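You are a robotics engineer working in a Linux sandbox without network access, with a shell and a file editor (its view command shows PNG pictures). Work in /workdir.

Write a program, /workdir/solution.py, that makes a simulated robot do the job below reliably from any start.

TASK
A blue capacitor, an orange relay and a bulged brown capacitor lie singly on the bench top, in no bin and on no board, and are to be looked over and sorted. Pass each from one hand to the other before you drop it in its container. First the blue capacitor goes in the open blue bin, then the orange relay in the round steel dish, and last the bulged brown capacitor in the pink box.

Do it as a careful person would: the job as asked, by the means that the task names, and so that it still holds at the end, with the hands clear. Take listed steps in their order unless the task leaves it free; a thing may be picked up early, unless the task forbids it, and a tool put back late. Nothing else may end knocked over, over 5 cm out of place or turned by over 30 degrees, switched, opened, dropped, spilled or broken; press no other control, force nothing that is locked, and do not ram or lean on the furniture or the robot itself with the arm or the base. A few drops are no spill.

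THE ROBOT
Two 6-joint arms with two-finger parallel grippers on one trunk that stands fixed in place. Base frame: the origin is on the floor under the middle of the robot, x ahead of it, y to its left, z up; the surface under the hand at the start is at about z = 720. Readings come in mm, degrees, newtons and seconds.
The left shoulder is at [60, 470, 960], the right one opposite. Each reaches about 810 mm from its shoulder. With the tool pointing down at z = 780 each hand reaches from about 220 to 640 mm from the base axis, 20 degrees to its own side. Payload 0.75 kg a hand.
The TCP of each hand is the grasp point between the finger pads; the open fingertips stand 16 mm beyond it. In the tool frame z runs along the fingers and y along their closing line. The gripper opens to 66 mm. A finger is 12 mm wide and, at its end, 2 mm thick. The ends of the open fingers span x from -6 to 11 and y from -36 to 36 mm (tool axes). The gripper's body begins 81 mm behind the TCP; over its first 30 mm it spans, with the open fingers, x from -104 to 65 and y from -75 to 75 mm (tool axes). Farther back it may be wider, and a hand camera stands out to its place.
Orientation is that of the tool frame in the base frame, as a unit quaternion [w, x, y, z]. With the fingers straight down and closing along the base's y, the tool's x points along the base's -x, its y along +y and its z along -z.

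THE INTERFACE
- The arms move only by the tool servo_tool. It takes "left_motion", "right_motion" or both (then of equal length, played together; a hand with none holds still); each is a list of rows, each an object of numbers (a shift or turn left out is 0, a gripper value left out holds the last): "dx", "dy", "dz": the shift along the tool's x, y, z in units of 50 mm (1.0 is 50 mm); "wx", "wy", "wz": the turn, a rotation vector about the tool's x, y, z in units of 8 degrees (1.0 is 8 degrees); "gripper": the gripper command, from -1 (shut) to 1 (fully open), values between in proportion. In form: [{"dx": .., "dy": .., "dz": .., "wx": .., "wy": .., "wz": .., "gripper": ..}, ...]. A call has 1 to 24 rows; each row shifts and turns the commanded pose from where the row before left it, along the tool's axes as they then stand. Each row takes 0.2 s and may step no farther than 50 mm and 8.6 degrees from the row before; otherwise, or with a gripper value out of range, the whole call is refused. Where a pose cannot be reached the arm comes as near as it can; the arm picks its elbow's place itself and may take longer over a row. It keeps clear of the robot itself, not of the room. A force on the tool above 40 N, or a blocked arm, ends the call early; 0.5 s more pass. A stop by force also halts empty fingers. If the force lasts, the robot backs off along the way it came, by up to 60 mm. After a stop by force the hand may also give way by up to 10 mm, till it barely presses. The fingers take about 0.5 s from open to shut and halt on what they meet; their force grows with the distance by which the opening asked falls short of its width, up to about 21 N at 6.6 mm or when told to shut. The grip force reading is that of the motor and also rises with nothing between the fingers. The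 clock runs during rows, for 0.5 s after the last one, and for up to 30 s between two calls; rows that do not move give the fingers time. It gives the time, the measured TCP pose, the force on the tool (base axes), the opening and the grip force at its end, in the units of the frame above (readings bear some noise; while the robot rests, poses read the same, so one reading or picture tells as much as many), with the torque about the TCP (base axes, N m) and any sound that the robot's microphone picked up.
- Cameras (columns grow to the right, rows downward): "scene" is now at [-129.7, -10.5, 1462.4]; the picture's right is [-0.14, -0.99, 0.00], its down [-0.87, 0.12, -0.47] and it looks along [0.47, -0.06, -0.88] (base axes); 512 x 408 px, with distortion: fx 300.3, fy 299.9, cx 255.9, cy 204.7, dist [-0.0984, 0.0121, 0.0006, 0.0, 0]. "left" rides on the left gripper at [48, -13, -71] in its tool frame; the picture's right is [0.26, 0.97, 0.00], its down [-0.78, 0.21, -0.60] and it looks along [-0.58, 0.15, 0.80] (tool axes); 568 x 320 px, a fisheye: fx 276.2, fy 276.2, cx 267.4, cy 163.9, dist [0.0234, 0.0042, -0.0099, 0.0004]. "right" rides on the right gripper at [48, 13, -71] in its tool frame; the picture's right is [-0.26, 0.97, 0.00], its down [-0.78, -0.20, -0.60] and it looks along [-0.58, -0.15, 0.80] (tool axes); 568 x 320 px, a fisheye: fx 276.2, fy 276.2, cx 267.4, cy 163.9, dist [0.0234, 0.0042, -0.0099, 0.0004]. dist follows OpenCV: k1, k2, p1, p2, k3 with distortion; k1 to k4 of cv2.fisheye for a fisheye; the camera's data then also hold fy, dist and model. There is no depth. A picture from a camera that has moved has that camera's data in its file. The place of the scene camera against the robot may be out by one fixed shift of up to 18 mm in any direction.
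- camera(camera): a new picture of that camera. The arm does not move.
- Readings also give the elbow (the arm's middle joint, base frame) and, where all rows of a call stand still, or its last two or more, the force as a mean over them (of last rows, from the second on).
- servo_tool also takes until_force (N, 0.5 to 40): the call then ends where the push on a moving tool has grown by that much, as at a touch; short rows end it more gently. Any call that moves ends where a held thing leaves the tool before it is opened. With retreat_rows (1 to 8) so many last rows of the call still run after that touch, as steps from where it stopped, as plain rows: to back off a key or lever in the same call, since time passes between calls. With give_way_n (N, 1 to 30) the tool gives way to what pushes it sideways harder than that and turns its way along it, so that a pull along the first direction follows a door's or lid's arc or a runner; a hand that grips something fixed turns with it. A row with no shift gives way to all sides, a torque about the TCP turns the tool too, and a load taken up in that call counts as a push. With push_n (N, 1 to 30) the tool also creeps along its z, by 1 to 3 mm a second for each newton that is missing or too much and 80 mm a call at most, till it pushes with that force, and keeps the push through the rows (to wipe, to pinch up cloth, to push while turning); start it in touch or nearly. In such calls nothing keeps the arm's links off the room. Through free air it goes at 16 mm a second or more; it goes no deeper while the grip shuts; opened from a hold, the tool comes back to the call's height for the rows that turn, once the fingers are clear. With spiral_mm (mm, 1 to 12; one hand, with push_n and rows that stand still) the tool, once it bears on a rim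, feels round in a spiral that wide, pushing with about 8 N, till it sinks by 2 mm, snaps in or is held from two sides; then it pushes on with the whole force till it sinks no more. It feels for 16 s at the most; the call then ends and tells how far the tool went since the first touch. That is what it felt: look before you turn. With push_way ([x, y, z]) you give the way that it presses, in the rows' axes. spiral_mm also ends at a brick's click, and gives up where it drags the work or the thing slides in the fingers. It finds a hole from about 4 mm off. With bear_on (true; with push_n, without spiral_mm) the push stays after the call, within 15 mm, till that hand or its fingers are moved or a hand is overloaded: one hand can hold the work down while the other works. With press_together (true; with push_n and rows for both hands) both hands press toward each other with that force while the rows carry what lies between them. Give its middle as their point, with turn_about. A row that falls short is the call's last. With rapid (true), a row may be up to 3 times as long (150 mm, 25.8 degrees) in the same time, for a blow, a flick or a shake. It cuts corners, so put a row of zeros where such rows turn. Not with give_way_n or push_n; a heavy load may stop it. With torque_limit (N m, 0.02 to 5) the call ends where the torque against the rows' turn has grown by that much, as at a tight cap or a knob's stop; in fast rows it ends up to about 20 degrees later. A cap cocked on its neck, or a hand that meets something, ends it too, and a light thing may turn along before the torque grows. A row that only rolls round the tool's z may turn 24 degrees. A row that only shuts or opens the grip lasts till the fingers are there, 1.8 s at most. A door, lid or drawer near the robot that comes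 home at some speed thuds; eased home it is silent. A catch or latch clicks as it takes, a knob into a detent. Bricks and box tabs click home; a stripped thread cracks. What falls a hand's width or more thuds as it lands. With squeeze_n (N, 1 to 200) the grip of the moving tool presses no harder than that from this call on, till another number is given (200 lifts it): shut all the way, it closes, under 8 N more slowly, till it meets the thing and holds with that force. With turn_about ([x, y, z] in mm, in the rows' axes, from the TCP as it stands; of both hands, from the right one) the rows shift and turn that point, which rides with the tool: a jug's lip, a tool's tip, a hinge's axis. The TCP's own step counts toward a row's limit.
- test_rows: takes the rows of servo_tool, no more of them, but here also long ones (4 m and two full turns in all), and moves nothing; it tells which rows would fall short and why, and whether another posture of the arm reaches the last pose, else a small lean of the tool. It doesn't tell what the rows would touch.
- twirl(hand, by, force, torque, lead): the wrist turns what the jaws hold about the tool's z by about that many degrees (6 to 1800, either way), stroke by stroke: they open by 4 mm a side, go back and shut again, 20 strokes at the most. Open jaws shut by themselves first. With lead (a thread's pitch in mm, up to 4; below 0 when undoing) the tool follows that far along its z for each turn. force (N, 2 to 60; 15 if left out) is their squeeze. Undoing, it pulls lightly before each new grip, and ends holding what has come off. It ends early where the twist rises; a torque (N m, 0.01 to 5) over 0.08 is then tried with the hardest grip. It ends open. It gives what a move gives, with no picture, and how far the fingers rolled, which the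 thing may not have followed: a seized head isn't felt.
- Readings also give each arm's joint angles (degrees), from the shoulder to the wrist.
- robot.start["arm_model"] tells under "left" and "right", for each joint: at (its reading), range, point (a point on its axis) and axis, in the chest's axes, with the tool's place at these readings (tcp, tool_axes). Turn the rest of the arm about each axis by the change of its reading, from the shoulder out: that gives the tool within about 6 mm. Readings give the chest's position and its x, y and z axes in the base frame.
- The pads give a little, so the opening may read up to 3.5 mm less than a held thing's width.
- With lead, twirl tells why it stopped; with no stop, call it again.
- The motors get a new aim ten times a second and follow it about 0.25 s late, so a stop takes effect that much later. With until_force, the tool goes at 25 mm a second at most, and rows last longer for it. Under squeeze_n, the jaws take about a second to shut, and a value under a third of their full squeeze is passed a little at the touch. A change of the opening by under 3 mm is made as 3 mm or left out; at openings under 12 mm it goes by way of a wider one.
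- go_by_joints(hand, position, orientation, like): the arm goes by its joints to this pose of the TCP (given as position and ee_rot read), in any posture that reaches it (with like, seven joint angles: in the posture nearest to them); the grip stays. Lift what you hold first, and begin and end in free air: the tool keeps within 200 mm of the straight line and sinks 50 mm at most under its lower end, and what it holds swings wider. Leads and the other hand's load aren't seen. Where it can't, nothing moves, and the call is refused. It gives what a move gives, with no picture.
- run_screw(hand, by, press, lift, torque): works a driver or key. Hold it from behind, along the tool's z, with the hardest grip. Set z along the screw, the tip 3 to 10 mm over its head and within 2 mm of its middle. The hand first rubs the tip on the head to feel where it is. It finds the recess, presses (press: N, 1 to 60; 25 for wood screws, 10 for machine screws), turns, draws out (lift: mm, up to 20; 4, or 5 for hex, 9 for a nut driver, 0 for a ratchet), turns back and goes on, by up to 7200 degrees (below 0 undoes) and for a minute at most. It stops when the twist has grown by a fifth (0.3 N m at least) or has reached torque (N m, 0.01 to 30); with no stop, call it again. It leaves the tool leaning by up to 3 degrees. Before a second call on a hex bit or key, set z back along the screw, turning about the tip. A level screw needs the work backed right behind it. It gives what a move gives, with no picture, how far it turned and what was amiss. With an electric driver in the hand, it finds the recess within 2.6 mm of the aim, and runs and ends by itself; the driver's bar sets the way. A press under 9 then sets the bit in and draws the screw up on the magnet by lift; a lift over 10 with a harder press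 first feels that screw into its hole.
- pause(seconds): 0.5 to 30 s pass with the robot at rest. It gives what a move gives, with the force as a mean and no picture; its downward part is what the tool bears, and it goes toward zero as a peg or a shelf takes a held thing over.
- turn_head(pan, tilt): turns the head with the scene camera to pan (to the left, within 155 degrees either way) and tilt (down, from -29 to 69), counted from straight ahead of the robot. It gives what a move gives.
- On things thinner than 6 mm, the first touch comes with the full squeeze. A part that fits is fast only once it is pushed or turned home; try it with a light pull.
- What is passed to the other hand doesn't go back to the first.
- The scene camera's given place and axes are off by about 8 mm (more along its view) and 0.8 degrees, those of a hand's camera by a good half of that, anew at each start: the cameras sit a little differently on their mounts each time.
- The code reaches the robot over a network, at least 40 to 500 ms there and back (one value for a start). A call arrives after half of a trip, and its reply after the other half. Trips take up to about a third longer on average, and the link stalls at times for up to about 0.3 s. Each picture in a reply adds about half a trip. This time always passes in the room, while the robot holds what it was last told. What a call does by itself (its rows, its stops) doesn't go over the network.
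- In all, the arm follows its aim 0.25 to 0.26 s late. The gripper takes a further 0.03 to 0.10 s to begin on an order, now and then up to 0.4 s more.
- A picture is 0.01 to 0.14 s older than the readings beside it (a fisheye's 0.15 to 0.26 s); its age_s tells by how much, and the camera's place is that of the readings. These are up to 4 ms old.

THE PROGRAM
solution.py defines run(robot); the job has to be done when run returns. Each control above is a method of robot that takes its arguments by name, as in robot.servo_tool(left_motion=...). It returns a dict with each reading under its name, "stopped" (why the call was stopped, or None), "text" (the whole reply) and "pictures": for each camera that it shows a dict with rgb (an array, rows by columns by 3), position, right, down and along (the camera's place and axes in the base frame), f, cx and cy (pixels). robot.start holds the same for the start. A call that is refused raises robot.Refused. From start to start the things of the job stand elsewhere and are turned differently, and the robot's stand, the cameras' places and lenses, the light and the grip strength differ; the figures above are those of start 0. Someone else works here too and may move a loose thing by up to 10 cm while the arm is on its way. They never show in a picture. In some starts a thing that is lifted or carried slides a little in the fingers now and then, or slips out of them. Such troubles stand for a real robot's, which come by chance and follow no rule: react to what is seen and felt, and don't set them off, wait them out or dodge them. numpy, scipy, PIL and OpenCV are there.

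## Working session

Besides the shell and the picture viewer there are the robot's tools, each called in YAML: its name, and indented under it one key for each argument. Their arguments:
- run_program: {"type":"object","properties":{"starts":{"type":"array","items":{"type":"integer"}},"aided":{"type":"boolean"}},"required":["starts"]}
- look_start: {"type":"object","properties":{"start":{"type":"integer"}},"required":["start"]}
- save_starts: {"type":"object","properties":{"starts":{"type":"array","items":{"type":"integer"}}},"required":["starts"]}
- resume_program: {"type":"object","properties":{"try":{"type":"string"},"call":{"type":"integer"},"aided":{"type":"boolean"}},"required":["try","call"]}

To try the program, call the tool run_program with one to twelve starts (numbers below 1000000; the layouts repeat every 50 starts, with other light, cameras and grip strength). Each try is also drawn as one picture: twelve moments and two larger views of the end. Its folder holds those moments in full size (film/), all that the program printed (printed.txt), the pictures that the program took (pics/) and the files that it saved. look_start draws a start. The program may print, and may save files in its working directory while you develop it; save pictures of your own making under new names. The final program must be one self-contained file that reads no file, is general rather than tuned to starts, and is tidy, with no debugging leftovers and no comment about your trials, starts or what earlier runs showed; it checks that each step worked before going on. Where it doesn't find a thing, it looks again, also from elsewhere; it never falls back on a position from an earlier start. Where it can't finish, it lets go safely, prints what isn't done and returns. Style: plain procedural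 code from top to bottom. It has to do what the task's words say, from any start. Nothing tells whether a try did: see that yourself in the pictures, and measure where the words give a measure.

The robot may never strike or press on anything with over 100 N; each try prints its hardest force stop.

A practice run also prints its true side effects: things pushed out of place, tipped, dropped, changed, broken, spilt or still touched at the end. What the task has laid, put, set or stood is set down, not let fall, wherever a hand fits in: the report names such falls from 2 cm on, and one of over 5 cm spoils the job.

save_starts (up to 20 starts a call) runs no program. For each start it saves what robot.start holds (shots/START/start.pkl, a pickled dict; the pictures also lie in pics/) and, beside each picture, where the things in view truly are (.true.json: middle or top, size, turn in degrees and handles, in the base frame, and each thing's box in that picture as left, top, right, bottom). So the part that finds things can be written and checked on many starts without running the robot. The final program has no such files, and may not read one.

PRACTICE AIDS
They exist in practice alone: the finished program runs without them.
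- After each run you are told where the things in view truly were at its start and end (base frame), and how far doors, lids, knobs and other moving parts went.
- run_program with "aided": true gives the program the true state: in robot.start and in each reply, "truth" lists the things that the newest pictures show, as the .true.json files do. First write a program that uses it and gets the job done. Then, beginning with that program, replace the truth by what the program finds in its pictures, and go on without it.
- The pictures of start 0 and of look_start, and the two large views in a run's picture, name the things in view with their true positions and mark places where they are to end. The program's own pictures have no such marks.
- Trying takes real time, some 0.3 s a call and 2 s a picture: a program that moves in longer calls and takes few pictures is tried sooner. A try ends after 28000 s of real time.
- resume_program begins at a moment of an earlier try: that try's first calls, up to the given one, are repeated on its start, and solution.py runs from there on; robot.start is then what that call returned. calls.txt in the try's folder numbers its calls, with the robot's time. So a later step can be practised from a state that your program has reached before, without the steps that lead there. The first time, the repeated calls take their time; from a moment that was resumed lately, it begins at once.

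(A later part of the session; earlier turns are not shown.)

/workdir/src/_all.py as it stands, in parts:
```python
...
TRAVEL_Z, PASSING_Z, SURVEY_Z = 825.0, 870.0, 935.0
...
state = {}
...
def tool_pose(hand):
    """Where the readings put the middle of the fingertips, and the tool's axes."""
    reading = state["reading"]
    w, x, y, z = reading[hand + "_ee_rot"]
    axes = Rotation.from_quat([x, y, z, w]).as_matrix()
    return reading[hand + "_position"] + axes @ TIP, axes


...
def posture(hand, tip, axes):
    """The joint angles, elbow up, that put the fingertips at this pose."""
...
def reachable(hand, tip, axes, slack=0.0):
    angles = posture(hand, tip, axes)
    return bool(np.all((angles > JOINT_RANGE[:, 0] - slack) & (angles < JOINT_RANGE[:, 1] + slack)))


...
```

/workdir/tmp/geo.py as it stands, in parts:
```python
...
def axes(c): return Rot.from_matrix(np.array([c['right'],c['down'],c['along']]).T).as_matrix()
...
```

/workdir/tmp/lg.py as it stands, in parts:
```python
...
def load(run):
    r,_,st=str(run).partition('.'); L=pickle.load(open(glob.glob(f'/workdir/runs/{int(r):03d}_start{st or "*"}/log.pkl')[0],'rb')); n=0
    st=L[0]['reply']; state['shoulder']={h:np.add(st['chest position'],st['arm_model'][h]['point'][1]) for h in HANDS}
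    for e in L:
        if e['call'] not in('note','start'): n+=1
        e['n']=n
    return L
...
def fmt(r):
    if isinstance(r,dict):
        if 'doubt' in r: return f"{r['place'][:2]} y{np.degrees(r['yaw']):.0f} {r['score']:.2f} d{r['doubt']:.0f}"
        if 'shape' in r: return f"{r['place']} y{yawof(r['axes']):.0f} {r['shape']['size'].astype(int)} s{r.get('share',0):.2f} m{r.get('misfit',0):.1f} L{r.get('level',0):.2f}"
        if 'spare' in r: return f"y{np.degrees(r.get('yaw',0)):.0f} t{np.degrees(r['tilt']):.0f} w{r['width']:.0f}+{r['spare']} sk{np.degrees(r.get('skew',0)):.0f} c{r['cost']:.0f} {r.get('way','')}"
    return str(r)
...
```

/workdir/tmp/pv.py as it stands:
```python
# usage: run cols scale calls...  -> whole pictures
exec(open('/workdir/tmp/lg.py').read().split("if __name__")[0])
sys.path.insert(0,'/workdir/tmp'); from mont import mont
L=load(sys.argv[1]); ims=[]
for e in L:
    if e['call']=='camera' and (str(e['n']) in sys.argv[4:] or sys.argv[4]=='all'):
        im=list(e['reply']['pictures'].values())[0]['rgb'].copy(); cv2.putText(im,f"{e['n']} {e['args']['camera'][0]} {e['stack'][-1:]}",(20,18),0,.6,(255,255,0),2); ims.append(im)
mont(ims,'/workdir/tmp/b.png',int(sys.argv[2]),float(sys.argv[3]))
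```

run_program:
  starts: [154,155,156,157,158,159,160,161,162,163,164,165]

```text
start 154: the program ran to its end; ended at 263 s after 159 calls; force stops 0; side effects: none; picture: runs/030_start154/film.png
truly, at the start (base frame, mm): blue capacitor middle [326.0, -60.0, 729.0], turned -90.0 degrees; blue parts bin middle [324.0, 177.0, 745.0], turned -170.0 degrees; orange relay middle [370.0, -6.0, 727.0], turned -60.0 degrees; steel dish middle [470.0, -30.0, 745.0], turned 28.0 degrees; bulged brown capacitor middle [306.0, 50.0, 729.0], turned -90.0 degrees; pink antistatic box middle [297.0, -168.0, 745.0], turned 91.0 degrees; board brush middle [560.0, 130.0, 736.0], turned 0.0 degrees; flux remover spray button middle [670.0, 135.0, 862.0], slid to -0.0 (shut 0.0, open 3.0); parts scale tare button middle [554.0, 235.0, 739.0], slid to -0.0 (shut 0.0, open 2.0); flux remover can middle [670.0, 135.0, 785.0], turned -90.0 degrees; sponge middle [580.0, -210.0, 736.0]; job card middle [590.0, -30.0, 720.0], turned -93.0 degrees
truly, at the end (base frame, mm): blue capacitor middle [322.0, 183.0, 733.0], turned 132.0 degrees; blue parts bin middle [324.0, 177.0, 745.0], turned -170.0 degrees; orange relay middle [473.0, -25.0, 731.0], turned -136.0 degrees; steel dish middle [468.0, -30.0, 745.0], turned 29.0 degrees; bulged brown capacitor middle [295.0, -167.0, 733.0], turned -34.0 degrees; pink antistatic box middle [298.0, -164.0, 745.0], turned 91.0 degrees; blue wiping cloth middle [482.0, -592.0, 801.0], its own corners [[359.0, -466.0, 801.0], [355.0, -705.0, 802.0], [596.0, -712.0, 801.0], [601.0, -473.0, 801.0]], 100% lying open; sponge middle [580.0, -210.0, 736.0]; top cabinet drawer middle [474.0, -590.0, 670.0], slid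 to 0.0 (shut 0.0, open 420.0); parts scale middle [640.0, 290.0, 729.0], turned -90.0 degrees; board brush middle [560.0, 130.0, 736.0], turned 0.0 degrees; red control board middle [575.0, 610.0, 727.0], turned -90.0 degrees
truly, parts that move: flux remover spray button slides from 0 (shut) to 3 (open) mm: -0 at the start, -0 to -0 on the way, -0 at the end; parts scale tare button slides from 0 (shut) to 2 (open) mm: -0 at the start, -0 to -0 on the way, -0 at the end; top cabinet drawer slides from 0 (shut) to 420 (open) mm: 0 at the start, 0 to 0 on the way, 0 at the end; label printer switch turns from 0 (shut) to 60 (open) degrees: 0 at the start, 0 to 0 on the way, 0 at the end; green start button slides from 0 (shut) to 3 (open) mm: -0 at the start, -0 to -0 on the way, -0 at the end; print button slides from 0 (shut) to 3 (open) mm: -0 at the start, -0 to -0 on the way, -0 at the end
The blue capacitor is in the blue bin.
The orange relay is in the steel dish.
The brown capacitor is in the pink box.
calls 159 t 263.0

start 155: the program ran to its end; ended at 312 s after 172 calls; force stops 0; side effects: none; picture: runs/030_start155/film.png
truly, at the start (base frame, mm): blue capacitor middle [326.0, -60.0, 729.0], turned -90.0 degrees; blue parts bin middle [333.0, 195.0, 745.0], turned 171.0 degrees; orange relay middle [370.0, -6.0, 727.0], turned -60.0 degrees; steel dish middle [469.0, -50.0, 745.0], turned 122.0 degrees; bulged brown capacitor middle [306.0, 50.0, 729.0], turned -90.0 degrees; pink antistatic box middle [378.0, -207.0, 745.0], turned -10.0 degrees; board brush middle [560.0, 130.0, 736.0], turned 0.0 degrees; parts scale tare button middle [554.0, 235.0, 739.0], slid to -0.0 (shut 0.0, open 2.0); flux remover spray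 button middle [670.0, 135.0, 862.0], slid to -0.0 (shut 0.0, open 3.0); sponge middle [580.0, -210.0, 736.0]; flux remover can middle [670.0, 135.0, 785.0], turned -90.0 degrees
truly, at the end (base frame, mm): blue capacitor middle [320.0, 215.0, 733.0], turned -57.0 degrees; blue parts bin middle [333.0, 195.0, 745.0], turned 171.0 degrees; orange relay middle [474.0, -45.0, 731.0], turned -137.0 degrees; steel dish middle [469.0, -50.0, 745.0], turned 122.0 degrees; bulged brown capacitor middle [361.0, -224.0, 733.0], turned -141.0 degrees; pink antistatic box middle [378.0, -207.0, 745.0], turned -10.0 degrees; blue wiping cloth middle [482.0, -592.0, 801.0], its own corners [[359.0, -466.0, 801.0], [355.0, -705.0, 802.0], [596.0, -712.0, 801.0], [601.0, -473.0, 801.0]], 100% lying open; sponge middle [580.0, -210.0, 736.0]; top cabinet drawer middle [474.0, -590.0, 670.0], slid to 0.0 (shut 0.0, open 420.0); parts scale middle [640.0, 290.0, 729.0], turned -90.0 degrees; board brush middle [560.0, 130.0, 736.0], turned 0.0 degrees; blue capacitor middle [587.0, 585.0, 742.0], turned -90.0 degrees; red control board middle [575.0, 610.0, 727.0], turned -90.0 degrees
truly, parts that move: parts scale tare button slides from 0 (shut) to 2 (open) mm: -0 at the start, -0 to -0 on the way, -0 at the end; flux remover spray button slides from 0 (shut) to 3 (open) mm: -0 at the start, -0 to -0 on the way, -0 at the end; green start button slides from 0 (shut) to 3 (open) mm: -0 at the start, -0 to -0 on the way, -0 at the end; top cabinet drawer slides from 0 (shut) to 420 (open) mm: 0 at the start, 0 to 0 on the way, 0 at the end; label printer switch turns from 0 (shut) to 60 (open) degrees: 0 at the start, 0 to 0 on the way, 0 at the end; print button slides from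 0 (shut) to 3 (open) mm: -0 at the start, -0 to -0 on the way, -0 at the end
The blue capacitor is in the blue bin.
F settle ['left'] ['descend'] 80
The orange relay is in the steel dish.
The brown capacitor is in the pink box.
calls 172 t 312.0

start 156: the program ran to its end; ended at 259 s after 163 calls; force stops 0; side effects: none; picture: runs/030_start156/film.png
truly, at the start (base frame, mm): blue capacitor middle [326.0, -110.0, 729.0], turned -90.0 degrees; blue parts bin middle [365.0, 196.0, 745.0], turned 145.0 degrees; orange relay middle [370.0, -56.0, 727.0], turned -60.0 degrees; steel dish middle [479.0, -76.0, 745.0], turned -84.0 degrees; bulged brown capacitor middle [306.0, 0.0, 729.0], turned -90.0 degrees; pink antistatic box middle [398.0, -218.0, 745.0], turned 115.0 degrees; sponge middle [580.0, -260.0, 736.0]; job card middle [590.0, -80.0, 720.0], turned -93.0 degrees; board brush middle [560.0, 80.0, 736.0], turned 0.0 degrees; parts scale tare button middle [554.0, 185.0, 739.0], slid to -0.0 (shut 0.0, open 2.0); flux remover spray button middle [670.0, 85.0, 862.0], slid to -0.0 (shut 0.0, open 3.0)
truly, at the end (base frame, mm): blue capacitor middle [360.0, 195.0, 733.0], turned -42.0 degrees; blue parts bin middle [365.0, 196.0, 745.0], turned 145.0 degrees; orange relay middle [484.0, -75.0, 731.0], turned -49.0 degrees; steel dish middle [480.0, -77.0, 745.0], turned -84.0 degrees; bulged brown capacitor middle [377.0, -237.0, 733.0], turned -144.0 degrees; pink antistatic box middle [398.0, -218.0, 745.0], turned 115.0 degrees; blue wiping cloth middle [482.0, -642.0, 801.0], its own corners [[359.0, -516.0, 801.0], [355.0, -755.0, 802.0], [596.0, -762.0, 801.0], [601.0, -523.0, 801.0]], 100% lying open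; sponge middle [580.0, -260.0, 736.0]; red control board middle [575.0, 560.0, 727.0], turned -90.0 degrees; parts scale middle [640.0, 240.0, 729.0], turned -90.0 degrees; top cabinet drawer middle [474.0, -640.0, 670.0], slid to 0.0 (shut 0.0, open 420.0); board brush middle [560.0, 80.0, 736.0], turned 0.0 degrees
truly, parts that move: parts scale tare button slides from 0 (shut) to 2 (open) mm: -0 at the start, -0 to -0 on the way, -0 at the end; flux remover spray button slides from 0 (shut) to 3 (open) mm: -0 at the start, -0 to -0 on the way, -0 at the end; top cabinet drawer slides from 0 (shut) to 420 (open) mm: 0 at the start, 0 to 0 on the way, 0 at the end; label printer switch turns from 0 (shut) to 60 (open) degrees: 0 at the start, 0 to 0 on the way, 0 at the end; green start button slides from 0 (shut) to 3 (open) mm: -0 at the start, -0 to -0 on the way, -0 at the end; print button slides from 0 (shut) to 3 (open) mm: -0 at the start, -0 to -0 on the way, -0 at the end; label printer lid turns from 0 (shut) to 100 (open) degrees: -0 at the start, -0 to -0 on the way, -0 at the end
F descend ['right', 'blue c'] ['pick'] 28
The blue capacitor is in the blue bin.
The orange relay is in the steel dish.
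The brown capacitor is in the pink box.
calls 163 t 258.4

start 157: the program ran to its end; ended at 242 s after 163 calls; force stops 0; side effects: none; picture: runs/030_start157/film.png
truly, at the start (base frame, mm): blue capacitor middle [326.0, -60.0, 729.0], turned -90.0 degrees; blue parts bin middle [330.0, 222.0, 745.0], turned 53.0 degrees; orange relay middle [370.0, -6.0, 727.0], turned -60.0 degrees; steel dish middle [498.0, -38.0, 745.0], turned -85.0 degrees; bulged brown capacitor middle [306.0, 50.0, 729.0], turned -90.0 degrees; pink antistatic box middle [411.0, -187.0, 745.0], turned -19.0 degrees; parts scale tare button middle [554.0, 235.0, 739.0], slid to -0.0 (shut 0.0, open 2.0); board brush middle [560.0, 130.0, 736.0], turned 0.0 degrees; flux remover spray button middle [670.0, 135.0, 862.0], slid to -0.0 (shut 0.0, open 3.0); flux remover can middle [670.0, 135.0, 785.0], turned -90.0 degrees; sponge middle [580.0, -210.0, 736.0]; job card middle [590.0, -30.0, 720.0], turned -93.0 degrees; parts scale middle [640.0, 290.0, 729.0], turned -90.0 degrees
truly, at the end (base frame, mm): blue capacitor middle [299.0, 257.0, 733.0], turned 132.0 degrees; blue parts bin middle [330.0, 222.0, 745.0], turned 53.0 degrees; orange relay middle [506.0, -30.0, 731.0], turned -51.0 degrees; steel dish middle [497.0, -39.0, 745.0], turned -84.0 degrees; bulged brown capacitor middle [411.0, -186.0, 733.0], turned -57.0 degrees; pink antistatic box middle [409.0, -187.0, 745.0], turned -19.0 degrees; blue wiping cloth middle [482.0, -592.0, 801.0], its own corners [[359.0, -466.0, 801.0], [355.0, -705.0, 802.0], [596.0, -712.0, 801.0], [601.0, -473.0, 801.0]], 100% lying open; sponge middle [580.0, -210.0, 736.0]; top cabinet drawer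 middle [474.0, -590.0, 670.0], slid to 0.0 (shut 0.0, open 420.0); parts scale middle [640.0, 290.0, 729.0], turned -90.0 degrees; board brush middle [560.0, 130.0, 736.0], turned 0.0 degrees; red control board middle [575.0, 610.0, 727.0], turned -90.0 degrees; flux remover spray button middle [670.0, 135.0, 862.0], slid to -0.0 (shut 0.0, open 3.0)
truly, parts that move: parts scale tare button slides from 0 (shut) to 2 (open) mm: -0 at the start, -0 to -0 on the way, -0 at the end; flux remover spray button slides from 0 (shut) to 3 (open) mm: -0 at the start, -0 to -0 on the way, -0 at the end; top cabinet drawer slides from 0 (shut) to 420 (open) mm: 0 at the start, 0 to 0 on the way, 0 at the end; label printer switch turns from 0 (shut) to 60 (open) degrees: 0 at the start, 0 to 0 on the way, 0 at the end; green start button slides from 0 (shut) to 3 (open) mm: -0 at the start, -0 to -0 on the way, -0 at the end; print button slides from 0 (shut) to 3 (open) mm: -0 at the start, -0 to -0 on the way, -0 at the end
The blue capacitor is in the blue bin.
The orange relay is in the steel dish.
The brown capacitor is in the pink box.
calls 163 t 241.9

start 158: the program ran to its end; ended at 239 s after 154 calls; force stops 0; side effects: none; picture: runs/030_start158/film.png
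truly, at the start (base frame, mm): blue capacitor middle [276.0, -60.0, 729.0], turned -90.0 degrees; blue parts bin middle [319.0, 295.0, 745.0], turned 72.0 degrees; orange relay middle [320.0, -6.0, 727.0], turned -60.0 degrees; steel dish middle [415.0, 8.0, 745.0], turned 18.0 degrees; bulged brown capacitor middle [256.0, 50.0, 729.0], turned -90.0 degrees; pink antistatic box middle [318.0, -226.0, 745.0], turned -16.0 degrees; flux remover spray button middle [620.0, 135.0, 862.0], slid to -0.0 (shut 0.0, open 3.0); parts scale tare button middle [504.0, 235.0, 739.0], slid to -0.0 (shut 0.0, open 2.0); board brush middle [510.0, 130.0, 736.0], turned 0.0 degrees; flux remover can middle [620.0, 135.0, 785.0], turned -90.0 degrees; sponge middle [530.0, -210.0, 736.0]; parts scale middle [590.0, 290.0, 729.0], turned -90.0 degrees; job card middle [540.0, -30.0, 720.0], turned -93.0 degrees; label printer switch middle [700.0, 63.0, 789.0], turned to 0.0 degrees (shut 0.0, open 60.0); blue ink pad middle [640.0, -85.0, 726.0], turned -90.0 degrees; print button middle [700.0, 7.0, 784.0], slid to -0.0 (shut 0.0, open 3.0)
truly, at the end (base frame, mm): blue capacitor middle [314.0, 300.0, 733.0], turned 147.0 degrees; blue parts bin middle [319.0, 295.0, 745.0], turned 72.0 degrees; orange relay middle [419.0, 9.0, 731.0], turned 125.0 degrees; steel dish middle [415.0, 8.0, 745.0], turned 18.0 degrees; bulged brown capacitor middle [315.0, -226.0, 733.0], turned 53.0 degrees; pink antistatic box middle [318.0, -226.0, 745.0], turned -16.0 degrees; blue wiping cloth middle [432.0, -592.0, 801.0], its own corners [[310.0, -466.0, 801.0], [305.0, -705.0, 802.0], [547.0, -712.0, 801.0], [551.0, -473.0, 801.0]], 100% lying open; sponge middle [530.0, -210.0,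 736.0]; parts scale middle [590.0, 290.0, 729.0], turned -90.0 degrees; top cabinet drawer middle [424.0, -590.0, 670.0], slid to 0.0 (shut 0.0, open 420.0); blue capacitor middle [537.0, 585.0, 742.0], turned -90.0 degrees; board brush middle [510.0, 130.0, 736.0], turned 0.0 degrees; red control board middle [525.0, 610.0, 727.0], turned -90.0 degrees; flux remover spray button middle [620.0, 135.0, 862.0], slid to -0.0 (shut 0.0, open 3.0); red bottle cap middle [720.0, -420.0, 943.0], turned -90.0 degrees; cleaner bottle middle [720.0, -420.0, 874.0], turned -90.0 degrees
truly, parts that move: flux remover spray button slides from 0 (shut) to 3 (open) mm: -0 at the start, -0 to -0 on the way, -0 at the end; parts scale tare button slides from 0 (shut) to 2 (open) mm: -0 at the start, -0 to -0 on the way, -0 at the end; label printer switch turns from 0 (shut) to 60 (open) degrees: 0 at the start, 0 to 0 on the way, 0 at the end; print button slides from 0 (shut) to 3 (open) mm: -0 at the start, -0 to -0 on the way, -0 at the end; top cabinet drawer slides from 0 (shut) to 420 (open) mm: 0 at the start, 0 to 0 on the way, 0 at the end; green start button slides from 0 (shut) to 3 (open) mm: -0 at the start, -0 to -0 on the way, -0 at the end
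The blue capacitor is in the blue bin.
The orange relay is in the steel dish.
The brown capacitor is in the pink box.
calls 154 t 239.0

start 159: the program ran to its end; ended at 277 s after 157 calls; force stops 0; side effects: none; picture: runs/030_start159/film.png
truly, at the start (base frame, mm): blue capacitor middle [276.0, -110.0, 729.0], turned -90.0 degrees; blue parts bin middle [312.0, 158.0, 745.0], turned 120.0 degrees; orange relay middle [320.0, -56.0, 727.0], turned -60.0 degrees; steel dish middle [410.0, -53.0, 745.0], turned 88.0 degrees; bulged brown capacitor middle [256.0, 0.0, 729.0], turned -90.0 degrees; pink antistatic box middle [360.0, -265.0, 745.0], turned 91.0 degrees; flux remover spray button middle [620.0, 85.0, 862.0], slid to -0.0 (shut 0.0, open 3.0); board brush middle [510.0, 80.0, 736.0], turned 0.0 degrees; parts scale tare button middle [504.0, 185.0, 739.0], slid to -0.0 (shut 0.0, open 2.0); sponge middle [530.0, -260.0, 736.0]; flux remover can middle [620.0, 85.0, 785.0], turned -90.0 degrees; job card middle [540.0, -80.0, 720.0], turned -93.0 degrees; parts scale middle [590.0, 240.0, 729.0], turned -90.0 degrees; label printer switch middle [700.0, 13.0, 789.0], turned to 0.0 degrees (shut 0.0, open 60.0); tub lid middle [700.0, -260.0, 776.0], turned -90.0 degrees; print button middle [700.0, -43.0, 784.0], slid to -0.0 (shut 0.0, open 3.0)
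truly, at the end (base frame, mm): blue capacitor middle [306.0, 176.0, 733.0], turned 134.0 degrees; blue parts bin middle [312.0, 158.0, 745.0], turned 120.0 degrees; orange relay middle [406.0, -54.0, 731.0], turned 59.0 degrees; steel dish middle [408.0, -50.0, 745.0], turned 90.0 degrees; bulged brown capacitor middle [352.0, -268.0, 733.0], turned 45.0 degrees; pink antistatic box middle [360.0, -265.0, 745.0], turned 91.0 degrees; sponge middle [530.0, -260.0, 736.0]; blue wiping cloth middle [432.0, -642.0, 801.0], its own corners [[309.0, -516.0, 801.0], [305.0, -755.0, 802.0], [546.0, -762.0, 801.0], [551.0, -523.0, 801.0]], 100% lying open; blue capacitor middle [537.0, 535.0, 742.0], turned -90.0 degrees; red control board middle [525.0, 560.0, 727.0], turned -90.0 degrees; parts scale middle [590.0, 240.0, 729.0], turned -90.0 degrees; top cabinet drawer middle [424.0, -640.0, 670.0], slid to 0.0 (shut 0.0, open 420.0); board brush middle [510.0, 80.0, 736.0], turned 0.0 degrees; red bottle cap middle [720.0, -470.0, 943.0], turned -90.0 degrees; flux remover spray button middle [620.0, 85.0, 862.0], slid to -0.0 (shut 0.0, open 3.0); cleaner bottle middle [720.0, -470.0, 874.0], turned -90.0 degrees
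truly, parts that move: flux remover spray button slides from 0 (shut) to 3 (open) mm: -0 at the start, -0 to -0 on the way, -0 at the end; parts scale tare button slides from 0 (shut) to 2 (open) mm: -0 at the start, -0 to -0 on the way, -0 at the end; label printer switch turns from 0 (shut) to 60 (open) degrees: 0 at the start, 0 to 0 on the way, 0 at the end; print button slides from 0 (shut) to 3 (open) mm: -0 at the start, -0 to -0 on the way, -0 at the end; board tester switch turns from 0 (shut) to 60 (open) degrees: 0 at the start, 0 to 0 on the way, 0 at the end; top cabinet drawer slides from 0 (shut) to 420 (open) mm: 0 at the start, 0 to 0 on the way, 0 at the end; green start button slides from 0 (shut) to 3 (open) mm: -0 at the start, -0 to -0 on the way, -0 at the end
The blue capacitor is in the blue bin.
The orange relay is in the steel dish.
The brown capacitor is in the pink box.
calls 157 t 277.0

start 160: the program ran to its end; ended at 229 s after 148 calls; force stops 0; side effects: none; picture: runs/030_start160/film.png
truly, at the start (base frame, mm): blue capacitor middle [276.0, -110.0, 729.0], turned -90.0 degrees; blue parts bin middle [346.0, 170.0, 745.0], turned -102.0 degrees; orange relay middle [320.0, -56.0, 727.0], turned -60.0 degrees; steel dish middle [410.0, -56.0, 745.0], turned 91.0 degrees; bulged brown capacitor middle [256.0, 0.0, 729.0], turned -90.0 degrees; pink antistatic box middle [390.0, -217.0, 745.0], turned -134.0 degrees; sponge middle [530.0, -260.0, 736.0]; flux remover spray button middle [620.0, 85.0, 862.0], slid to -0.0 (shut 0.0, open 3.0); board brush middle [510.0, 80.0, 736.0], turned 0.0 degrees; job card middle [540.0, -80.0, 720.0], turned -93.0 degrees; parts scale tare button middle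 [504.0, 185.0, 739.0], slid to -0.0 (shut 0.0, open 2.0); blue ink pad middle [640.0, -135.0, 726.0], turned -90.0 degrees; flux remover can middle [620.0, 85.0, 785.0], turned -90.0 degrees; tub lid middle [700.0, -260.0, 776.0], turned -90.0 degrees
truly, at the end (base frame, mm): blue capacitor middle [348.0, 174.0, 733.0], turned 132.0 degrees; blue parts bin middle [346.0, 170.0, 745.0], turned -102.0 degrees; orange relay middle [408.0, -53.0, 731.0], turned 55.0 degrees; steel dish middle [406.0, -54.0, 745.0], turned 93.0 degrees; bulged brown capacitor middle [383.0, -222.0, 733.0], turned 40.0 degrees; pink antistatic box middle [390.0, -217.0, 745.0], turned -134.0 degrees; sponge middle [530.0, -260.0, 736.0]; blue wiping cloth middle [432.0, -642.0, 801.0], its own corners [[309.0, -516.0, 801.0], [305.0, -755.0, 802.0], [546.0, -762.0, 801.0], [551.0, -523.0, 801.0]], 100% lying open; blue capacitor middle [537.0, 535.0, 742.0], turned -90.0 degrees; red control board middle [525.0, 560.0, 727.0], turned -90.0 degrees; parts scale middle [590.0, 240.0, 729.0], turned -90.0 degrees; top cabinet drawer middle [424.0, -640.0, 670.0], slid to 0.0 (shut 0.0, open 420.0); board brush middle [510.0, 80.0, 736.0], turned 0.0 degrees; red bottle cap middle [720.0, -470.0, 943.0], turned -90.0 degrees; cleaner bottle middle [720.0, -470.0, 874.0], turned -90.0 degrees; flux remover spray button middle [620.0, 85.0, 862.0], slid to -0.0 (shut 0.0, open 3.0)
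truly, parts that move: flux remover spray button slides from 0 (shut) to 3 (open) mm: -0 at the start, -0 to -0 on the way, -0 at the end; parts scale tare button slides from 0 (shut) to 2 (open) mm: -0 at the start, -0 to -0 on the way, -0 at the end; green start button slides from 0 (shut) to 3 (open) mm: -0 at the start, -0 to -0 on the way, -0 at the end; top cabinet drawer slides from 0 (shut) to 420 (open) mm: 0 at the start, 0 to 0 on the way, 0 at the end; label printer switch turns from 0 (shut) to 60 (open) degrees: 0 at the start, 0 to 0 on the way, 0 at the end; board tester switch turns from 0 (shut) to 60 (open) degrees: 0 at the start, 0 to 0 on the way, 0 at the end; print button slides from 0 (shut) to 3 (open) mm: -0 at the start, -0 to -0 on the way, -0 at the end
The blue capacitor is in the blue bin.
The orange relay is in the steel dish.
The brown capacitor is in the pink box.
calls 148 t 228.9

start 161: the program ran to its end; ended at 277 s after 160 calls; force stops 0; side effects: none; picture: runs/030_start161/film.png
truly, at the start (base frame, mm): blue capacitor middle [276.0, -60.0, 729.0], turned -90.0 degrees; blue parts bin middle [322.0, 250.0, 745.0], turned 162.0 degrees; orange relay middle [320.0, -6.0, 727.0], turned -60.0 degrees; steel dish middle [421.0, 45.0, 745.0], turned 177.0 degrees; bulged brown capacitor middle [256.0, 50.0, 729.0], turned -90.0 degrees; pink antistatic box middle [387.0, -166.0, 745.0], turned -35.0 degrees; flux remover spray button middle [620.0, 135.0, 862.0], slid to -0.0 (shut 0.0, open 3.0); parts scale tare button middle [504.0, 235.0, 739.0], slid to -0.0 (shut 0.0, open 2.0); board brush middle [510.0, 130.0, 736.0], turned 0.0 degrees; flux remover can middle [620.0, 135.0, 785.0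], turned -90.0 degrees; job card middle [540.0, -30.0, 720.0], turned -93.0 degrees; sponge middle [530.0, -210.0, 736.0]
truly, at the end (base frame, mm): blue capacitor middle [311.0, 253.0, 733.0], turned 48.0 degrees; blue parts bin middle [322.0, 250.0, 745.0], turned 162.0 degrees; orange relay middle [455.0, 31.0, 731.0], turned 129.0 degrees; steel dish middle [449.0, 33.0, 745.0], turned -180.0 degrees; bulged brown capacitor middle [387.0, -171.0, 733.0], turned 42.0 degrees; pink antistatic box middle [387.0, -166.0, 745.0], turned -35.0 degrees; blue wiping cloth middle [432.0, -592.0, 801.0], its own corners [[310.0, -466.0, 801.0], [305.0, -705.0, 802.0], [547.0, -712.0, 801.0], [551.0, -473.0, 801.0]], 100% lying open; sponge middle [530.0, -210.0, 736.0]; parts scale middle [590.0, 290.0, 729.0], turned -90.0 degrees; top cabinet drawer middle [424.0, -590.0, 670.0], slid to 0.0 (shut 0.0, open 420.0); blue capacitor middle [537.0, 585.0, 742.0], turned -90.0 degrees; board brush middle [510.0, 130.0, 736.0], turned 0.0 degrees; red control board middle [525.0, 610.0, 727.0], turned -90.0 degrees; flux remover spray button middle [620.0, 135.0, 862.0], slid to -0.0 (shut 0.0, open 3.0); red bottle cap middle [720.0, -420.0, 943.0], turned -90.0 degrees; flux remover can middle [620.0, 135.0, 785.0], turned -90.0 degrees
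truly, parts that move: flux remover spray button slides from 0 (shut) to 3 (open) mm: -0 at the start, -0 to -0 on the way, -0 at the end; parts scale tare button slides from 0 (shut) to 2 (open) mm: -0 at the start, -0 to -0 on the way, -0 at the end; green start button slides from 0 (shut) to 3 (open) mm: -0 at the start, -0 to -0 on the way, -0 at the end; top cabinet drawer slides from 0 (shut) to 420 (open) mm: 0 at the start, 0 to 0 on the way, 0 at the end; label printer switch turns from 0 (shut) to 60 (open) degrees: 0 at the start, 0 to 0 on the way, 0 at the end; print button slides from 0 (shut) to 3 (open) mm: -0 at the start, -0 to -0 on the way, -0 at the end
F descend ['right', 'blue c'] ['pick'] 26
F move ['right'] ['pick'] 42
The blue capacitor is in the blue bin.
The orange relay is in the steel dish.
The brown capacitor is in the pink box.
calls 160 t 277.0

start 162: the program ran to its end; ended at 274 s after 164 calls; force stops 0; side effects: none; picture: runs/030_start162/film.png
truly, at the start (base frame, mm): blue capacitor middle [276.0, -110.0, 729.0], turned -90.0 degrees; blue parts bin middle [309.0, 227.0, 745.0], turned 84.0 degrees; orange relay middle [320.0, -56.0, 727.0], turned -60.0 degrees; steel dish middle [414.0, -74.0, 745.0], turned 51.0 degrees; bulged brown capacitor middle [256.0, 0.0, 729.0], turned -90.0 degrees; pink antistatic box middle [323.0, -251.0, 745.0], turned 19.0 degrees; board brush middle [510.0, 80.0, 736.0], turned 0.0 degrees; parts scale tare button middle [504.0, 185.0, 739.0], slid to -0.0 (shut 0.0, open 2.0); flux remover spray button middle [620.0, 85.0, 862.0], slid to -0.0 (shut 0.0, open 3.0); flux remover can middle [620.0, 85.0, 785.0], turned -90.0 degrees; parts scale middle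 [590.0, 240.0, 729.0], turned -90.0 degrees; job card middle [540.0, -80.0, 720.0], turned -93.0 degrees; sponge middle [530.0, -260.0, 736.0]; label printer switch middle [700.0, 13.0, 789.0], turned to 0.0 degrees (shut 0.0, open 60.0); print button middle [700.0, -43.0, 784.0], slid to -0.0 (shut 0.0, open 3.0)
truly, at the end (base frame, mm): blue capacitor middle [303.0, 219.0, 733.0], turned 128.0 degrees; blue parts bin middle [309.0, 227.0, 745.0], turned 84.0 degrees; orange relay middle [419.0, -69.0, 731.0], turned -33.0 degrees; steel dish middle [416.0, -75.0, 745.0], turned 51.0 degrees; bulged brown capacitor middle [323.0, -255.0, 733.0], turned 38.0 degrees; pink antistatic box middle [323.0, -251.0, 745.0], turned 19.0 degrees; sponge middle [530.0, -260.0, 736.0]; blue wiping cloth middle [432.0, -642.0, 801.0], its own corners [[310.0, -516.0, 801.0], [305.0, -755.0, 802.0], [547.0, -762.0, 801.0], [551.0, -523.0, 801.0]], 100% lying open; parts scale tare button middle [504.0, 185.0, 739.0], slid to -0.0 (shut 0.0, open 2.0); red control board middle [525.0, 560.0, 727.0], turned -90.0 degrees; parts scale middle [590.0, 240.0, 729.0], turned -90.0 degrees; top cabinet drawer middle [424.0, -640.0, 670.0], slid to 0.0 (shut 0.0, open 420.0); board brush middle [510.0, 80.0, 736.0], turned 0.0 degrees; board tester switch middle [647.0, 540.0, 757.0], turned to 0.0 degrees (shut 0.0, open 60.0); red bottle cap middle [720.0, -470.0, 943.0], turned -90.0 degrees; flux remover spray button middle [620.0, 85.0, 862.0], slid to -0.0 (shut 0.0, open 3.0)
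truly, parts that move: parts scale tare button slides from 0 (shut) to 2 (open) mm: -0 at the start, -0 to -0 on the way, -0 at the end; flux remover spray button slides from 0 (shut) to 3 (open) mm: -0 at the start, -0 to -0 on the way, -0 at the end; label printer switch turns from 0 (shut) to 60 (open) degrees: 0 at the start, 0 to 0 on the way, 0 at the end; print button slides from 0 (shut) to 3 (open) mm: -0 at the start, -0 to -0 on the way, -0 at the end; green start button slides from 0 (shut) to 3 (open) mm: -0 at the start, -0 to -0 on the way, -0 at the end; board tester switch turns from 0 (shut) to 60 (open) degrees: 0 at the start, 0 to 0 on the way, 0 at the end; top cabinet drawer slides from 0 (shut) to 420 (open) mm: 0 at the start, 0 to 0 on the way, 0 at the end
The blue capacitor is in the blue bin.
The orange relay is in the steel dish.
The brown capacitor is in the pink box.
calls 164 t 274.3

start 163: the program ran to its end; ended at 272 s after 159 calls; force stops 0; side effects: none; picture: runs/030_start163/film.png
truly, at the start (base frame, mm): blue capacitor middle [276.0, -160.0, 729.0], turned -90.0 degrees; blue parts bin middle [331.0, 114.0, 745.0], turned 174.0 degrees; orange relay middle [320.0, -106.0, 727.0], turned -60.0 degrees; steel dish middle [444.0, -81.0, 745.0], turned -97.0 degrees; bulged brown capacitor middle [256.0, -50.0, 729.0], turned -90.0 degrees; pink antistatic box middle [356.0, -249.0, 745.0], turned -170.0 degrees; flux remover spray button middle [620.0, 35.0, 862.0], slid to -0.0 (shut 0.0, open 3.0); parts scale tare button middle [504.0, 135.0, 739.0], slid to -0.0 (shut 0.0, open 2.0); board brush middle [510.0, 30.0, 736.0], turned 0.0 degrees; sponge middle [530.0, -310.0, 736.0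]; flux remover can middle [620.0, 35.0, 785.0], turned -90.0 degrees; job card middle [540.0, -130.0, 720.0], turned -93.0 degrees; parts scale middle [590.0, 190.0, 729.0], turned -90.0 degrees; blue ink pad middle [640.0, -185.0, 726.0], turned -90.0 degrees
truly, at the end (base frame, mm): blue capacitor middle [322.0, 115.0, 733.0], turned 124.0 degrees; blue parts bin middle [331.0, 114.0, 745.0], turned 174.0 degrees; orange relay middle [445.0, -86.0, 731.0], turned -50.0 degrees; steel dish middle [446.0, -84.0, 745.0], turned -100.0 degrees; bulged brown capacitor middle [351.0, -259.0, 733.0], turned 36.0 degrees; pink antistatic box middle [356.0, -249.0, 745.0], turned -170.0 degrees; sponge middle [530.0, -310.0, 736.0]; red control board middle [525.0, 510.0, 727.0], turned -90.0 degrees; parts scale tare button middle [504.0, 135.0, 739.0], slid to -0.0 (shut 0.0, open 2.0); blue wiping cloth middle [432.0, -692.0, 801.0], its own corners [[309.0, -566.0, 801.0], [305.0, -805.0, 802.0], [546.0, -812.0, 801.0], [551.0, -573.0, 801.0]], 100% lying open; parts scale middle [590.0, 190.0, 729.0], turned -90.0 degrees; job card middle [540.0, -130.0, 720.0], turned -93.0 degrees; blue capacitor middle [537.0, 665.0, 742.0], turned -90.0 degrees; tub lid middle [700.0, -310.0, 776.0], turned -90.0 degrees; red bottle cap middle [720.0, -520.0, 943.0], turned -90.0 degrees; blue ink pad middle [640.0, -185.0, 726.0], turned -90.0 degrees
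truly, parts that move: flux remover spray button slides from 0 (shut) to 3 (open) mm: -0 at the start, -0 to -0 on the way, -0 at the end; parts scale tare button slides from 0 (shut) to 2 (open) mm: -0 at the start, -0 to -0 on the way, -0 at the end; green start button slides from 0 (shut) to 3 (open) mm: -0 at the start, -0 to -0 on the way, -0 at the end; board tester switch turns from 0 (shut) to 60 (open) degrees: 0 at the start, 0 to 0 on the way, 0 at the end; print button slides from 0 (shut) to 3 (open) mm: -0 at the start, -0 to -0 on the way, -0 at the end; label printer switch turns from 0 (shut) to 60 (open) degrees: 0 at the start, 0 to 0 on the way, 0 at the end; label printer lid turns from 0 (shut) to 100 (open) degrees: -0 at the start, -0 to -0 on the way, -0 at the end; top cabinet drawer slides from 0 (shut) to 420 (open) mm: 0 at the start, 0 to 0 on the way, 0 at the end
The blue capacitor is in the blue bin.
The orange relay is in the steel dish.
The brown capacitor is in the pink box.
calls 159 t 271.5

start 164: the program ran to its end; ended at 275 s after 160 calls; force stops 0; side effects: none; picture: runs/030_start164/film.png
truly, at the start (base frame, mm): blue capacitor middle [326.0, -110.0, 729.0], turned -90.0 degrees; blue parts bin middle [379.0, 224.0, 745.0], turned -82.0 degrees; orange relay middle [370.0, -56.0, 727.0], turned -60.0 degrees; steel dish middle [489.0, -29.0, 745.0], turned 95.0 degrees; bulged brown capacitor middle [306.0, 0.0, 729.0], turned -90.0 degrees; pink antistatic box middle [417.0, -239.0, 745.0], turned 131.0 degrees; parts scale tare button middle [554.0, 185.0, 739.0], slid to -0.0 (shut 0.0, open 2.0); board brush middle [560.0, 80.0, 736.0], turned 0.0 degrees; sponge middle [580.0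, -260.0, 736.0]; flux remover spray button middle [670.0, 85.0, 862.0], slid to -0.0 (shut 0.0, open 3.0); job card middle [590.0, -80.0, 720.0], turned -93.0 degrees; flux remover can middle [670.0, 85.0, 785.0], turned -90.0 degrees; parts scale middle [640.0, 240.0, 729.0], turned -90.0 degrees; blue ink pad middle [690.0, -135.0, 726.0], turned -90.0 degrees; tub lid middle [750.0, -260.0, 776.0], turned -90.0 degrees; green start button middle [697.0, 390.0, 752.0], slid to -0.0 (shut 0.0, open 3.0)
truly, at the end (base frame, mm): blue capacitor middle [378.0, 220.0, 733.0], turned 141.0 degrees; blue parts bin middle [379.0, 224.0, 745.0], turned -82.0 degrees; orange relay middle [491.0, -22.0, 731.0], turned -42.0 degrees; steel dish middle [483.0, -31.0, 745.0], turned 95.0 degrees; bulged brown capacitor middle [412.0, -245.0, 733.0], turned 34.0 degrees; pink antistatic box middle [417.0, -239.0, 745.0], turned 131.0 degrees; blue wiping cloth middle [482.0, -642.0, 801.0], its own corners [[359.0, -516.0, 801.0], [355.0, -755.0, 802.0], [596.0, -762.0, 801.0], [601.0, -523.0, 801.0]], 100% lying open; sponge middle [580.0, -260.0, 736.0]; red control board middle [575.0, 560.0, 727.0], turned -90.0 degrees; parts scale middle [640.0, 240.0, 729.0], turned -90.0 degrees; top cabinet drawer middle [474.0, -640.0, 670.0], slid to 0.0 (shut 0.0, open 420.0); green start button middle [697.0, 390.0, 752.0], slid to -0.0 (shut 0.0, open 3.0); board brush middle [560.0, 80.0, 736.0], turned 0.0 degrees
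truly, parts that move: parts scale tare button slides from 0 (shut) to 2 (open) mm: -0 at the start, -0 to -0 on the way, -0 at the end; flux remover spray button slides from 0 (shut) to 3 (open) mm: -0 at the start, -0 to -0 on the way, -0 at the end; green start button slides from 0 (shut) to 3 (open) mm: -0 at the start, -0 to -0 on the way, -0 at the end; top cabinet drawer slides from 0 (shut) to 420 (open) mm: 0 at the start, 0 to 0 on the way, 0 at the end; print button slides from 0 (shut) to 3 (open) mm: -0 at the start, -0 to -0 on the way, -0 at the end; label printer switch turns from 0 (shut) to 60 (open) degrees: 0 at the start, 0 to 0 on the way, 0 at the end; label printer lid turns from 0 (shut) to 100 (open) degrees: -0 at the start, -0 to -0 on the way, -0 at the end
The blue capacitor is in the blue bin.
The orange relay is in the steel dish.
The brown capacitor is in the pink box.
calls 160 t 275.0

start 165: the program ran to its end; ended at 243 s after 144 calls; force stops 0; side effects: none; picture: runs/030_start165/film.png
truly, at the start (base frame, mm): blue capacitor middle [276.0, -110.0, 729.0], turned -90.0 degrees; blue parts bin middle [310.0, 218.0, 745.0], turned -116.0 degrees; orange relay middle [320.0, -56.0, 727.0], turned -60.0 degrees; steel dish middle [426.0, -5.0, 745.0], turned 91.0 degrees; bulged brown capacitor middle [256.0, 0.0, 729.0], turned -90.0 degrees; pink antistatic box middle [372.0, -190.0, 745.0], turned 108.0 degrees; sponge middle [530.0, -260.0, 736.0]; job card middle [540.0, -80.0, 720.0], turned -93.0 degrees; flux remover spray button middle [620.0, 85.0, 862.0], slid to -0.0 (shut 0.0, open 3.0); parts scale tare button middle [504.0, 185.0, 739.0], slid to -0.0 (shut 0.0, open 2.0);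 board brush middle [510.0, 80.0, 736.0], turned 0.0 degrees; flux remover can middle [620.0, 85.0, 785.0], turned -90.0 degrees; blue ink pad middle [640.0, -135.0, 726.0], turned -90.0 degrees; parts scale middle [590.0, 240.0, 729.0], turned -90.0 degrees; print button middle [700.0, -43.0, 784.0], slid to -0.0 (shut 0.0, open 3.0); tub lid middle [700.0, -260.0, 776.0], turned -90.0 degrees
truly, at the end (base frame, mm): blue capacitor middle [315.0, 229.0, 733.0], turned 140.0 degrees; blue parts bin middle [310.0, 218.0, 745.0], turned -116.0 degrees; orange relay middle [424.0, -5.0, 731.0], turned -42.0 degrees; steel dish middle [425.0, -5.0, 745.0], turned 92.0 degrees; bulged brown capacitor middle [366.0, -195.0, 733.0], turned 54.0 degrees; pink antistatic box middle [372.0, -190.0, 745.0], turned 108.0 degrees; sponge middle [530.0, -260.0, 736.0]; blue wiping cloth middle [432.0, -642.0, 801.0], its own corners [[310.0, -516.0, 801.0], [305.0, -755.0, 802.0], [547.0, -762.0, 801.0], [551.0, -523.0, 801.0]], 100% lying open; parts scale tare button middle [504.0, 185.0, 739.0], slid to -0.0 (shut 0.0, open 2.0); red control board middle [525.0, 560.0, 727.0], turned -90.0 degrees; parts scale middle [590.0, 240.0, 729.0], turned -90.0 degrees; top cabinet drawer middle [424.0, -640.0, 670.0], slid to 0.0 (shut 0.0, open 420.0); board brush middle [510.0, 80.0, 736.0], turned 0.0 degrees; red bottle cap middle [720.0, -470.0, 943.0], turned -90.0 degrees; flux remover spray button middle [620.0, 85.0, 862.0], slid to -0.0 (shut 0.0, open 3.0); cleaner bottle middle [720.0, -470.0, 874.0], turned -90.0 degrees
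truly, parts that move: flux remover spray button slides from 0 (shut) to 3 (open) mm: -0 at the start, -0 to -0 on the way, -0 at the end; parts scale tare button slides from 0 (shut) to 2 (open) mm: -0 at the start, -0 to -0 on the way, -0 at the end; print button slides from 0 (shut) to 3 (open) mm: -0 at the start, -0 to -0 on the way, -0 at the end; green start button slides from 0 (shut) to 3 (open) mm: -0 at the start, -0 to -0 on the way, -0 at the end; top cabinet drawer slides from 0 (shut) to 420 (open) mm: 0 at the start, 0 to 0 on the way, 0 at the end; label printer switch turns from 0 (shut) to 60 (open) degrees: 0 at the start, 0 to 0 on the way, 0 at the end; board tester switch turns from 0 (shut) to 60 (open) degrees: 0 at the start, 0 to 0 on the way, 0 at the end
The blue capacitor is in the blue bin.
The orange relay is in the steel dish.
The brown capacitor is in the pink box.
calls 144 t 242.6
```

```bash
cd /workdir && python tmp/lg.py 30.161 22 46 "blue capacitor" "steel dish" | cut -c1-150; python - <<'E'
exec(open('/workdir/tmp/lg.py').read().split("if __name__")[0])
L=load('30.161')
for e in L:
    if e['call']=='note' and e['name']=='find_container' and e['args'][0]=='steel dish' and e['result']: print(e['n'],fmt(e['result']),end=' | ')
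E
```

```text
22 r 2 [261.3 -48.2 798.3] o66.0 [1 4 6] ['pick', 'hover'] 
23 look right ['hover']
      find_part ['blue capacitor'] [272.3 -52.  729. ] y-1 [28 18 18] s0.88 m0.5 L0.00
      choose_grasp ['right', 'blue capacitor'] y-1 t0 w18+18 sk0 c-18 
      hover ['right', 'blue capacitor'] y-1 t0 w18+18 sk0 c-18 
24 r grip [261.2 -48.9 796.9] o36.0 [-3 -5  4] ['sort_part', 'pick'] 
25 r 3 [263.7 -52.3 773.7] o36.0 [1 4 6] ['descend', 'settle'] 
26 look right ['descend']
      descend ['right', 'blue capacitor'] False
27 r 5 [265.2 -53.3 825. ] o36.0 [ 0  0 -8] ['sort_part', 'pick'] 
28 r grip [265.  -52.4 825.9] o66.0 [ 2  5 -6] ['sort_part', 'pick'] 
      choose_grasp ['right', 'blue capacitor'] y-1 t0 w18+18 sk0 c-18 
29 r 3 [257.8 -52.4 798.5] o66.0 [2 3 6] ['pick', 'hover'] 
30 look right ['hover']
      find_part ['blue capacitor'] [224.  -12.8 729. ] y119 [28 18 18] s0.62 m1.0 L0.00
      choose_grasp ['right', 'blue capacitor'] y389 t30 w31+18 sk-10 c-2 
31 r 4 [257.8 -51.8 823.6] o66.0 [ 0 -1 -9] ['pick', 'hover'] 
32 r 7 [261.4  -0.6 825.4] o66.0 [-18 -26   0] ['pick', 'hover'] 
33 r 2 [243.3  -6.4 794. ] o66.0 [15 25 -6] ['pick', 'hover'] 
34 look right ['hover']
      find_part ['blue capacitor'] [222.7 -15.6 729. ] y119 [28 18 18] s0.94 m0.6 L0.00
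      choose_grasp ['right', 'blue capacitor'] y389 t30 w31+18 sk-10 c-6 
      hover ['right', 'blue capacitor'] y389 t30 w31+18 sk-10 c-6 
35 r grip [243.1  -6.2 795. ] o49.0 [16 27 -6] ['sort_part', 'pick'] 
36 r 3 [236.3 -10.3 775. ] o49.0 [14 26 -6] ['descend', 'settle'] 
37 look right ['descend']
      find_part ['blue capacitor'] [222.4 -15.8 729. ] y119 [28 18 18] s0.95 m0.4 L0.00
38 r 5 [227.8 -12.3 748.6] o49.0 [2 5 4] ['descend', 'settle'] 
39 r 2 [227.2 -13.7 744.1] o49.0 [-12 -21   6] ['descend', 'settle'] 
40 look right ['descend']
      find_part ['blue capacitor'] [222.5 -16.2 729. ] y120 [28 18 18] s0.94 m0.4 L0.00
41 r 4 [220.6 -17.4 726. ] o49.0 [4 5 3] ['descend', 'lower'] 
      lower ['right'] True
      descend ['right', 'blue capacitor'] True
42 r grip [219.7 -18.1 725.1] o27.2 [12 18  4] ['sort_part', 'pick'] 
      move ['right'] False
      pick ['right', 'blue capacitor'] y389 t30 w31+18 sk-10 c-6 
43 l 21 [375.4 107.6 942.3] o66.0 [4 1 6] ['sort_part', 'hand_over'] 
44 r 13 [373.3 -41.2 891. ] o27.2 [16  9 -9] ['sort_part', 'hand_over'] 
45 r 2 [374.8 -40.2 873.2] o27.2 [-14  -7   6] ['hand_over', 'settle'] 
46 l 4 [378.8  47.  873.9] o66.0 [-10   9   7] ['reach_in', 'settle'] 
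6 [414.   58.8] y0 0.71 d26 | 8 [420.   47.6] y0 0.65 d23 | 14 [430.  56.] y0 0.69 d28 | 18 [428.   55.2] y0 0.67 d28 | 71 [448.   36.7] y0 0.82 d17 | 76 [454.   34.3] y0 0.37 d33 | 101 [448.   35.2] y0 0.62 d15 | 103 [449.8  38.2] y0 0.44 d21 | 112 [446.   34.3] y0 0.69 d15 | 116 [464.  34.] y0 0.28 d41 | 
```

```bash
cd /workdir && cat src/z_debug.py | head -60; python - <<'E'
exec(open('/workdir/tmp/lg.py').read().split("if __name__")[0])
L=load('30.161')
for e in L:
    if e['n'] in(32,33,41,42,44) and e['call']=='servo_tool':
        state['reading']=e['reply']; tip,axes=tool_pose('right')
        print(e['n'],tip,axes[:,2].round(2)*100,np.degrees(posture('right',tip,axes)), e['reply']['right_joint angles'])
        clear = tip + axes[:, 2] * (TRAVEL_Z - tip[2]) / min(axes[2, 2], -0.7)
        print('   ',clear,np.degrees(posture('right',clear,axes)),reachable('right',clear,axes,np.radians(8)))
    if e['n'] in (42,43) and e['call']=='note': print(e['name'],e['args'],e['result'] if not isinstance(e['result'],dict) else '')
E
python tmp/pv.py 30.161 4 0.7 23 34 40 47 49 51 58 60 62 64 66 71
```

```text
# ---- practice only
import pickle, time, traceback, functools
np.set_printoptions(precision=1, suppress=True, linewidth=170)
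LOG = []
STACK = []
FAILS = []
def _tap(robot):
    class Tap:
        start = robot.start
        Refused = robot.Refused
        def __getattr__(self, name):
            f = getattr(robot, name)
            def g(**k):
                if len(LOG) > 2500: raise RuntimeError('too many calls')
                try:
                    r = f(**k)
                except robot.Refused as e:
                    print('REFUSED', name, STACK, str(e)[:150]); raise
                LOG.append(dict(call=name, args=k, reply=r, reading=state.get('reading'), stack=list(STACK), mount=dict(state.get('mount', {})),
                                mat=dict(state.get('mat', {})), parts={n: {k: v for k, v in p.items()} for n, p in state.get('parts', {}).items()},
                                containers=dict(state.get('containers', {})), held=state.get('held'), lifted=set(state.get('lifted', ()))))
                if name == 'camera' and r.get('truth') and state.get('held') and STACK[-1:] == ['put_in']:
                    h = state['held']['hand']; tip, axes = tool_pose(h)
                    t = min(r['truth'], key=lambda t: np.linalg.norm(np.array(t.get('centre', [0, 0, 0])) - tip))
                    print('HELD', t['name'][:6], axes.T @ (np.array(t['centre']) - tip), 'est', state['held']['place'], 'o', opening(h))
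                if r.get('stopped'): print('STOP', ncalls(), STACK, r['stopped'][17:62])
                return r
            return g
    LOG.append(dict(call='start', reply=robot.start))
    return Tap()
def ncalls(): return sum(e['call'] not in ('note', 'start') for e in LOG)
def _wrap(name, loud):
    f = globals()[name]
    def g(*a, **k):
        STACK.append(name)
        try:
            r = f(*a, **k)
        finally:
            STACK.pop()
        LOG.append(dict(call='note', name=name, args=[x for x in a if not (isinstance(x, dict) and 'rgb' in x) and not callable(x)], result=r, stack=list(STACK)))
        if loud and not r and (not FAILS or FAILS[-1] != ncalls()):
            FAILS.append(ncalls())
            if len(FAILS) < 9: print('F', name, [x[:6] for x in a if isinstance(x, str)], STACK[-1:], ncalls())
        return r
    globals()[name] = g
for _n in ('locate', 'search', 'hover', 'descend', 'pick', 'hand_over', 'reach_in', 'release', 'put_in', 'settle', 'move', 'find_held', 'lower'): _wrap(_n, True)
for _n in ('set_down', 'park', 'find_part', 'find_container', 'choose_grasp', 'choose_nudge', 'nudge', 'sort_part'): _wrap(_n, False)
_run = run
def run(robot):
    try:
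        _run(_tap(robot))
    except Exception:
        print(traceback.format_exc()[-500:])
    finally:
        print('calls', ncalls(), 't', state['reading']['t'])
        pickle.dump(LOG, open('log.pkl', 'wb'))
32 [261.4  -0.6 825.4] [-47. -15. -87.] [ 58.8  72.1  26.2  19.4 104.2  41.1] [58.9, 60.8, 0.0, 37.3, 19.3, 104.3, 41.1]
    [261.1  -0.7 825. ] [ 58.9  72.   26.3  19.3 104.1  41.1] True
33 [243.3  -6.4 794. ] [-48. -17. -86.] [60.  71.  34.8 19.5 97.9 39.8] [60.0, 59.8, 0.0, 45.8, 19.6, 98.1, 39.7]
    [260.6  -0.3 825. ] [ 58.9  74.   22.8  19.7 106.8  41.8] True
41 [220.6 -17.4 726. ] [-47. -17. -87.] [61.7 72.3 45.9 19.6 85.3 36.3] [61.6, 61.2, 0.0, 57.0, 19.7, 85.4, 36.3]
    [274.4   1.7 825. ] [ 58.   78.5  13.6  19.4 111.1  41.7] False
42 [219.7 -18.1 725.1] [-47. -17. -87.] [61.7 72.3 46.2 19.7 85.1 36.3] [61.7, 61.1, 0.0, 57.2, 19.8, 85.2, 36.2]
    [274.3   1.2 825. ] [ 58.   78.2  14.1  19.5 110.9  41.6] False
move ['right', array([274.3,   1.2, 825. ]), array([[-0.8, -0.3, -0.5],
       [-0.3,  0.9, -0.2],
       [ 0.5,  0. , -0.9]])] False
pick ['right', 'blue capacitor'] 
move ['left', array([375. , 106.7, 941.2]), array([[ 0. ,  1. ,  0. ],
       [ 0.2,  0. , -1. ],
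       [-1. ,  0. , -0.2]])] True
44 [373.3 -41.2 891. ] [-50.  85. -19.] [ 30.4  57.8  71.8  81.4  83.1 -32.4] [30.4, 46.6, 0.0, 82.9, 81.3, 83.1, -32.3]
    [326.3  38.6 873.1] [ 41.1  61.4  68.6  88.2  74.9 -32. ] True
```

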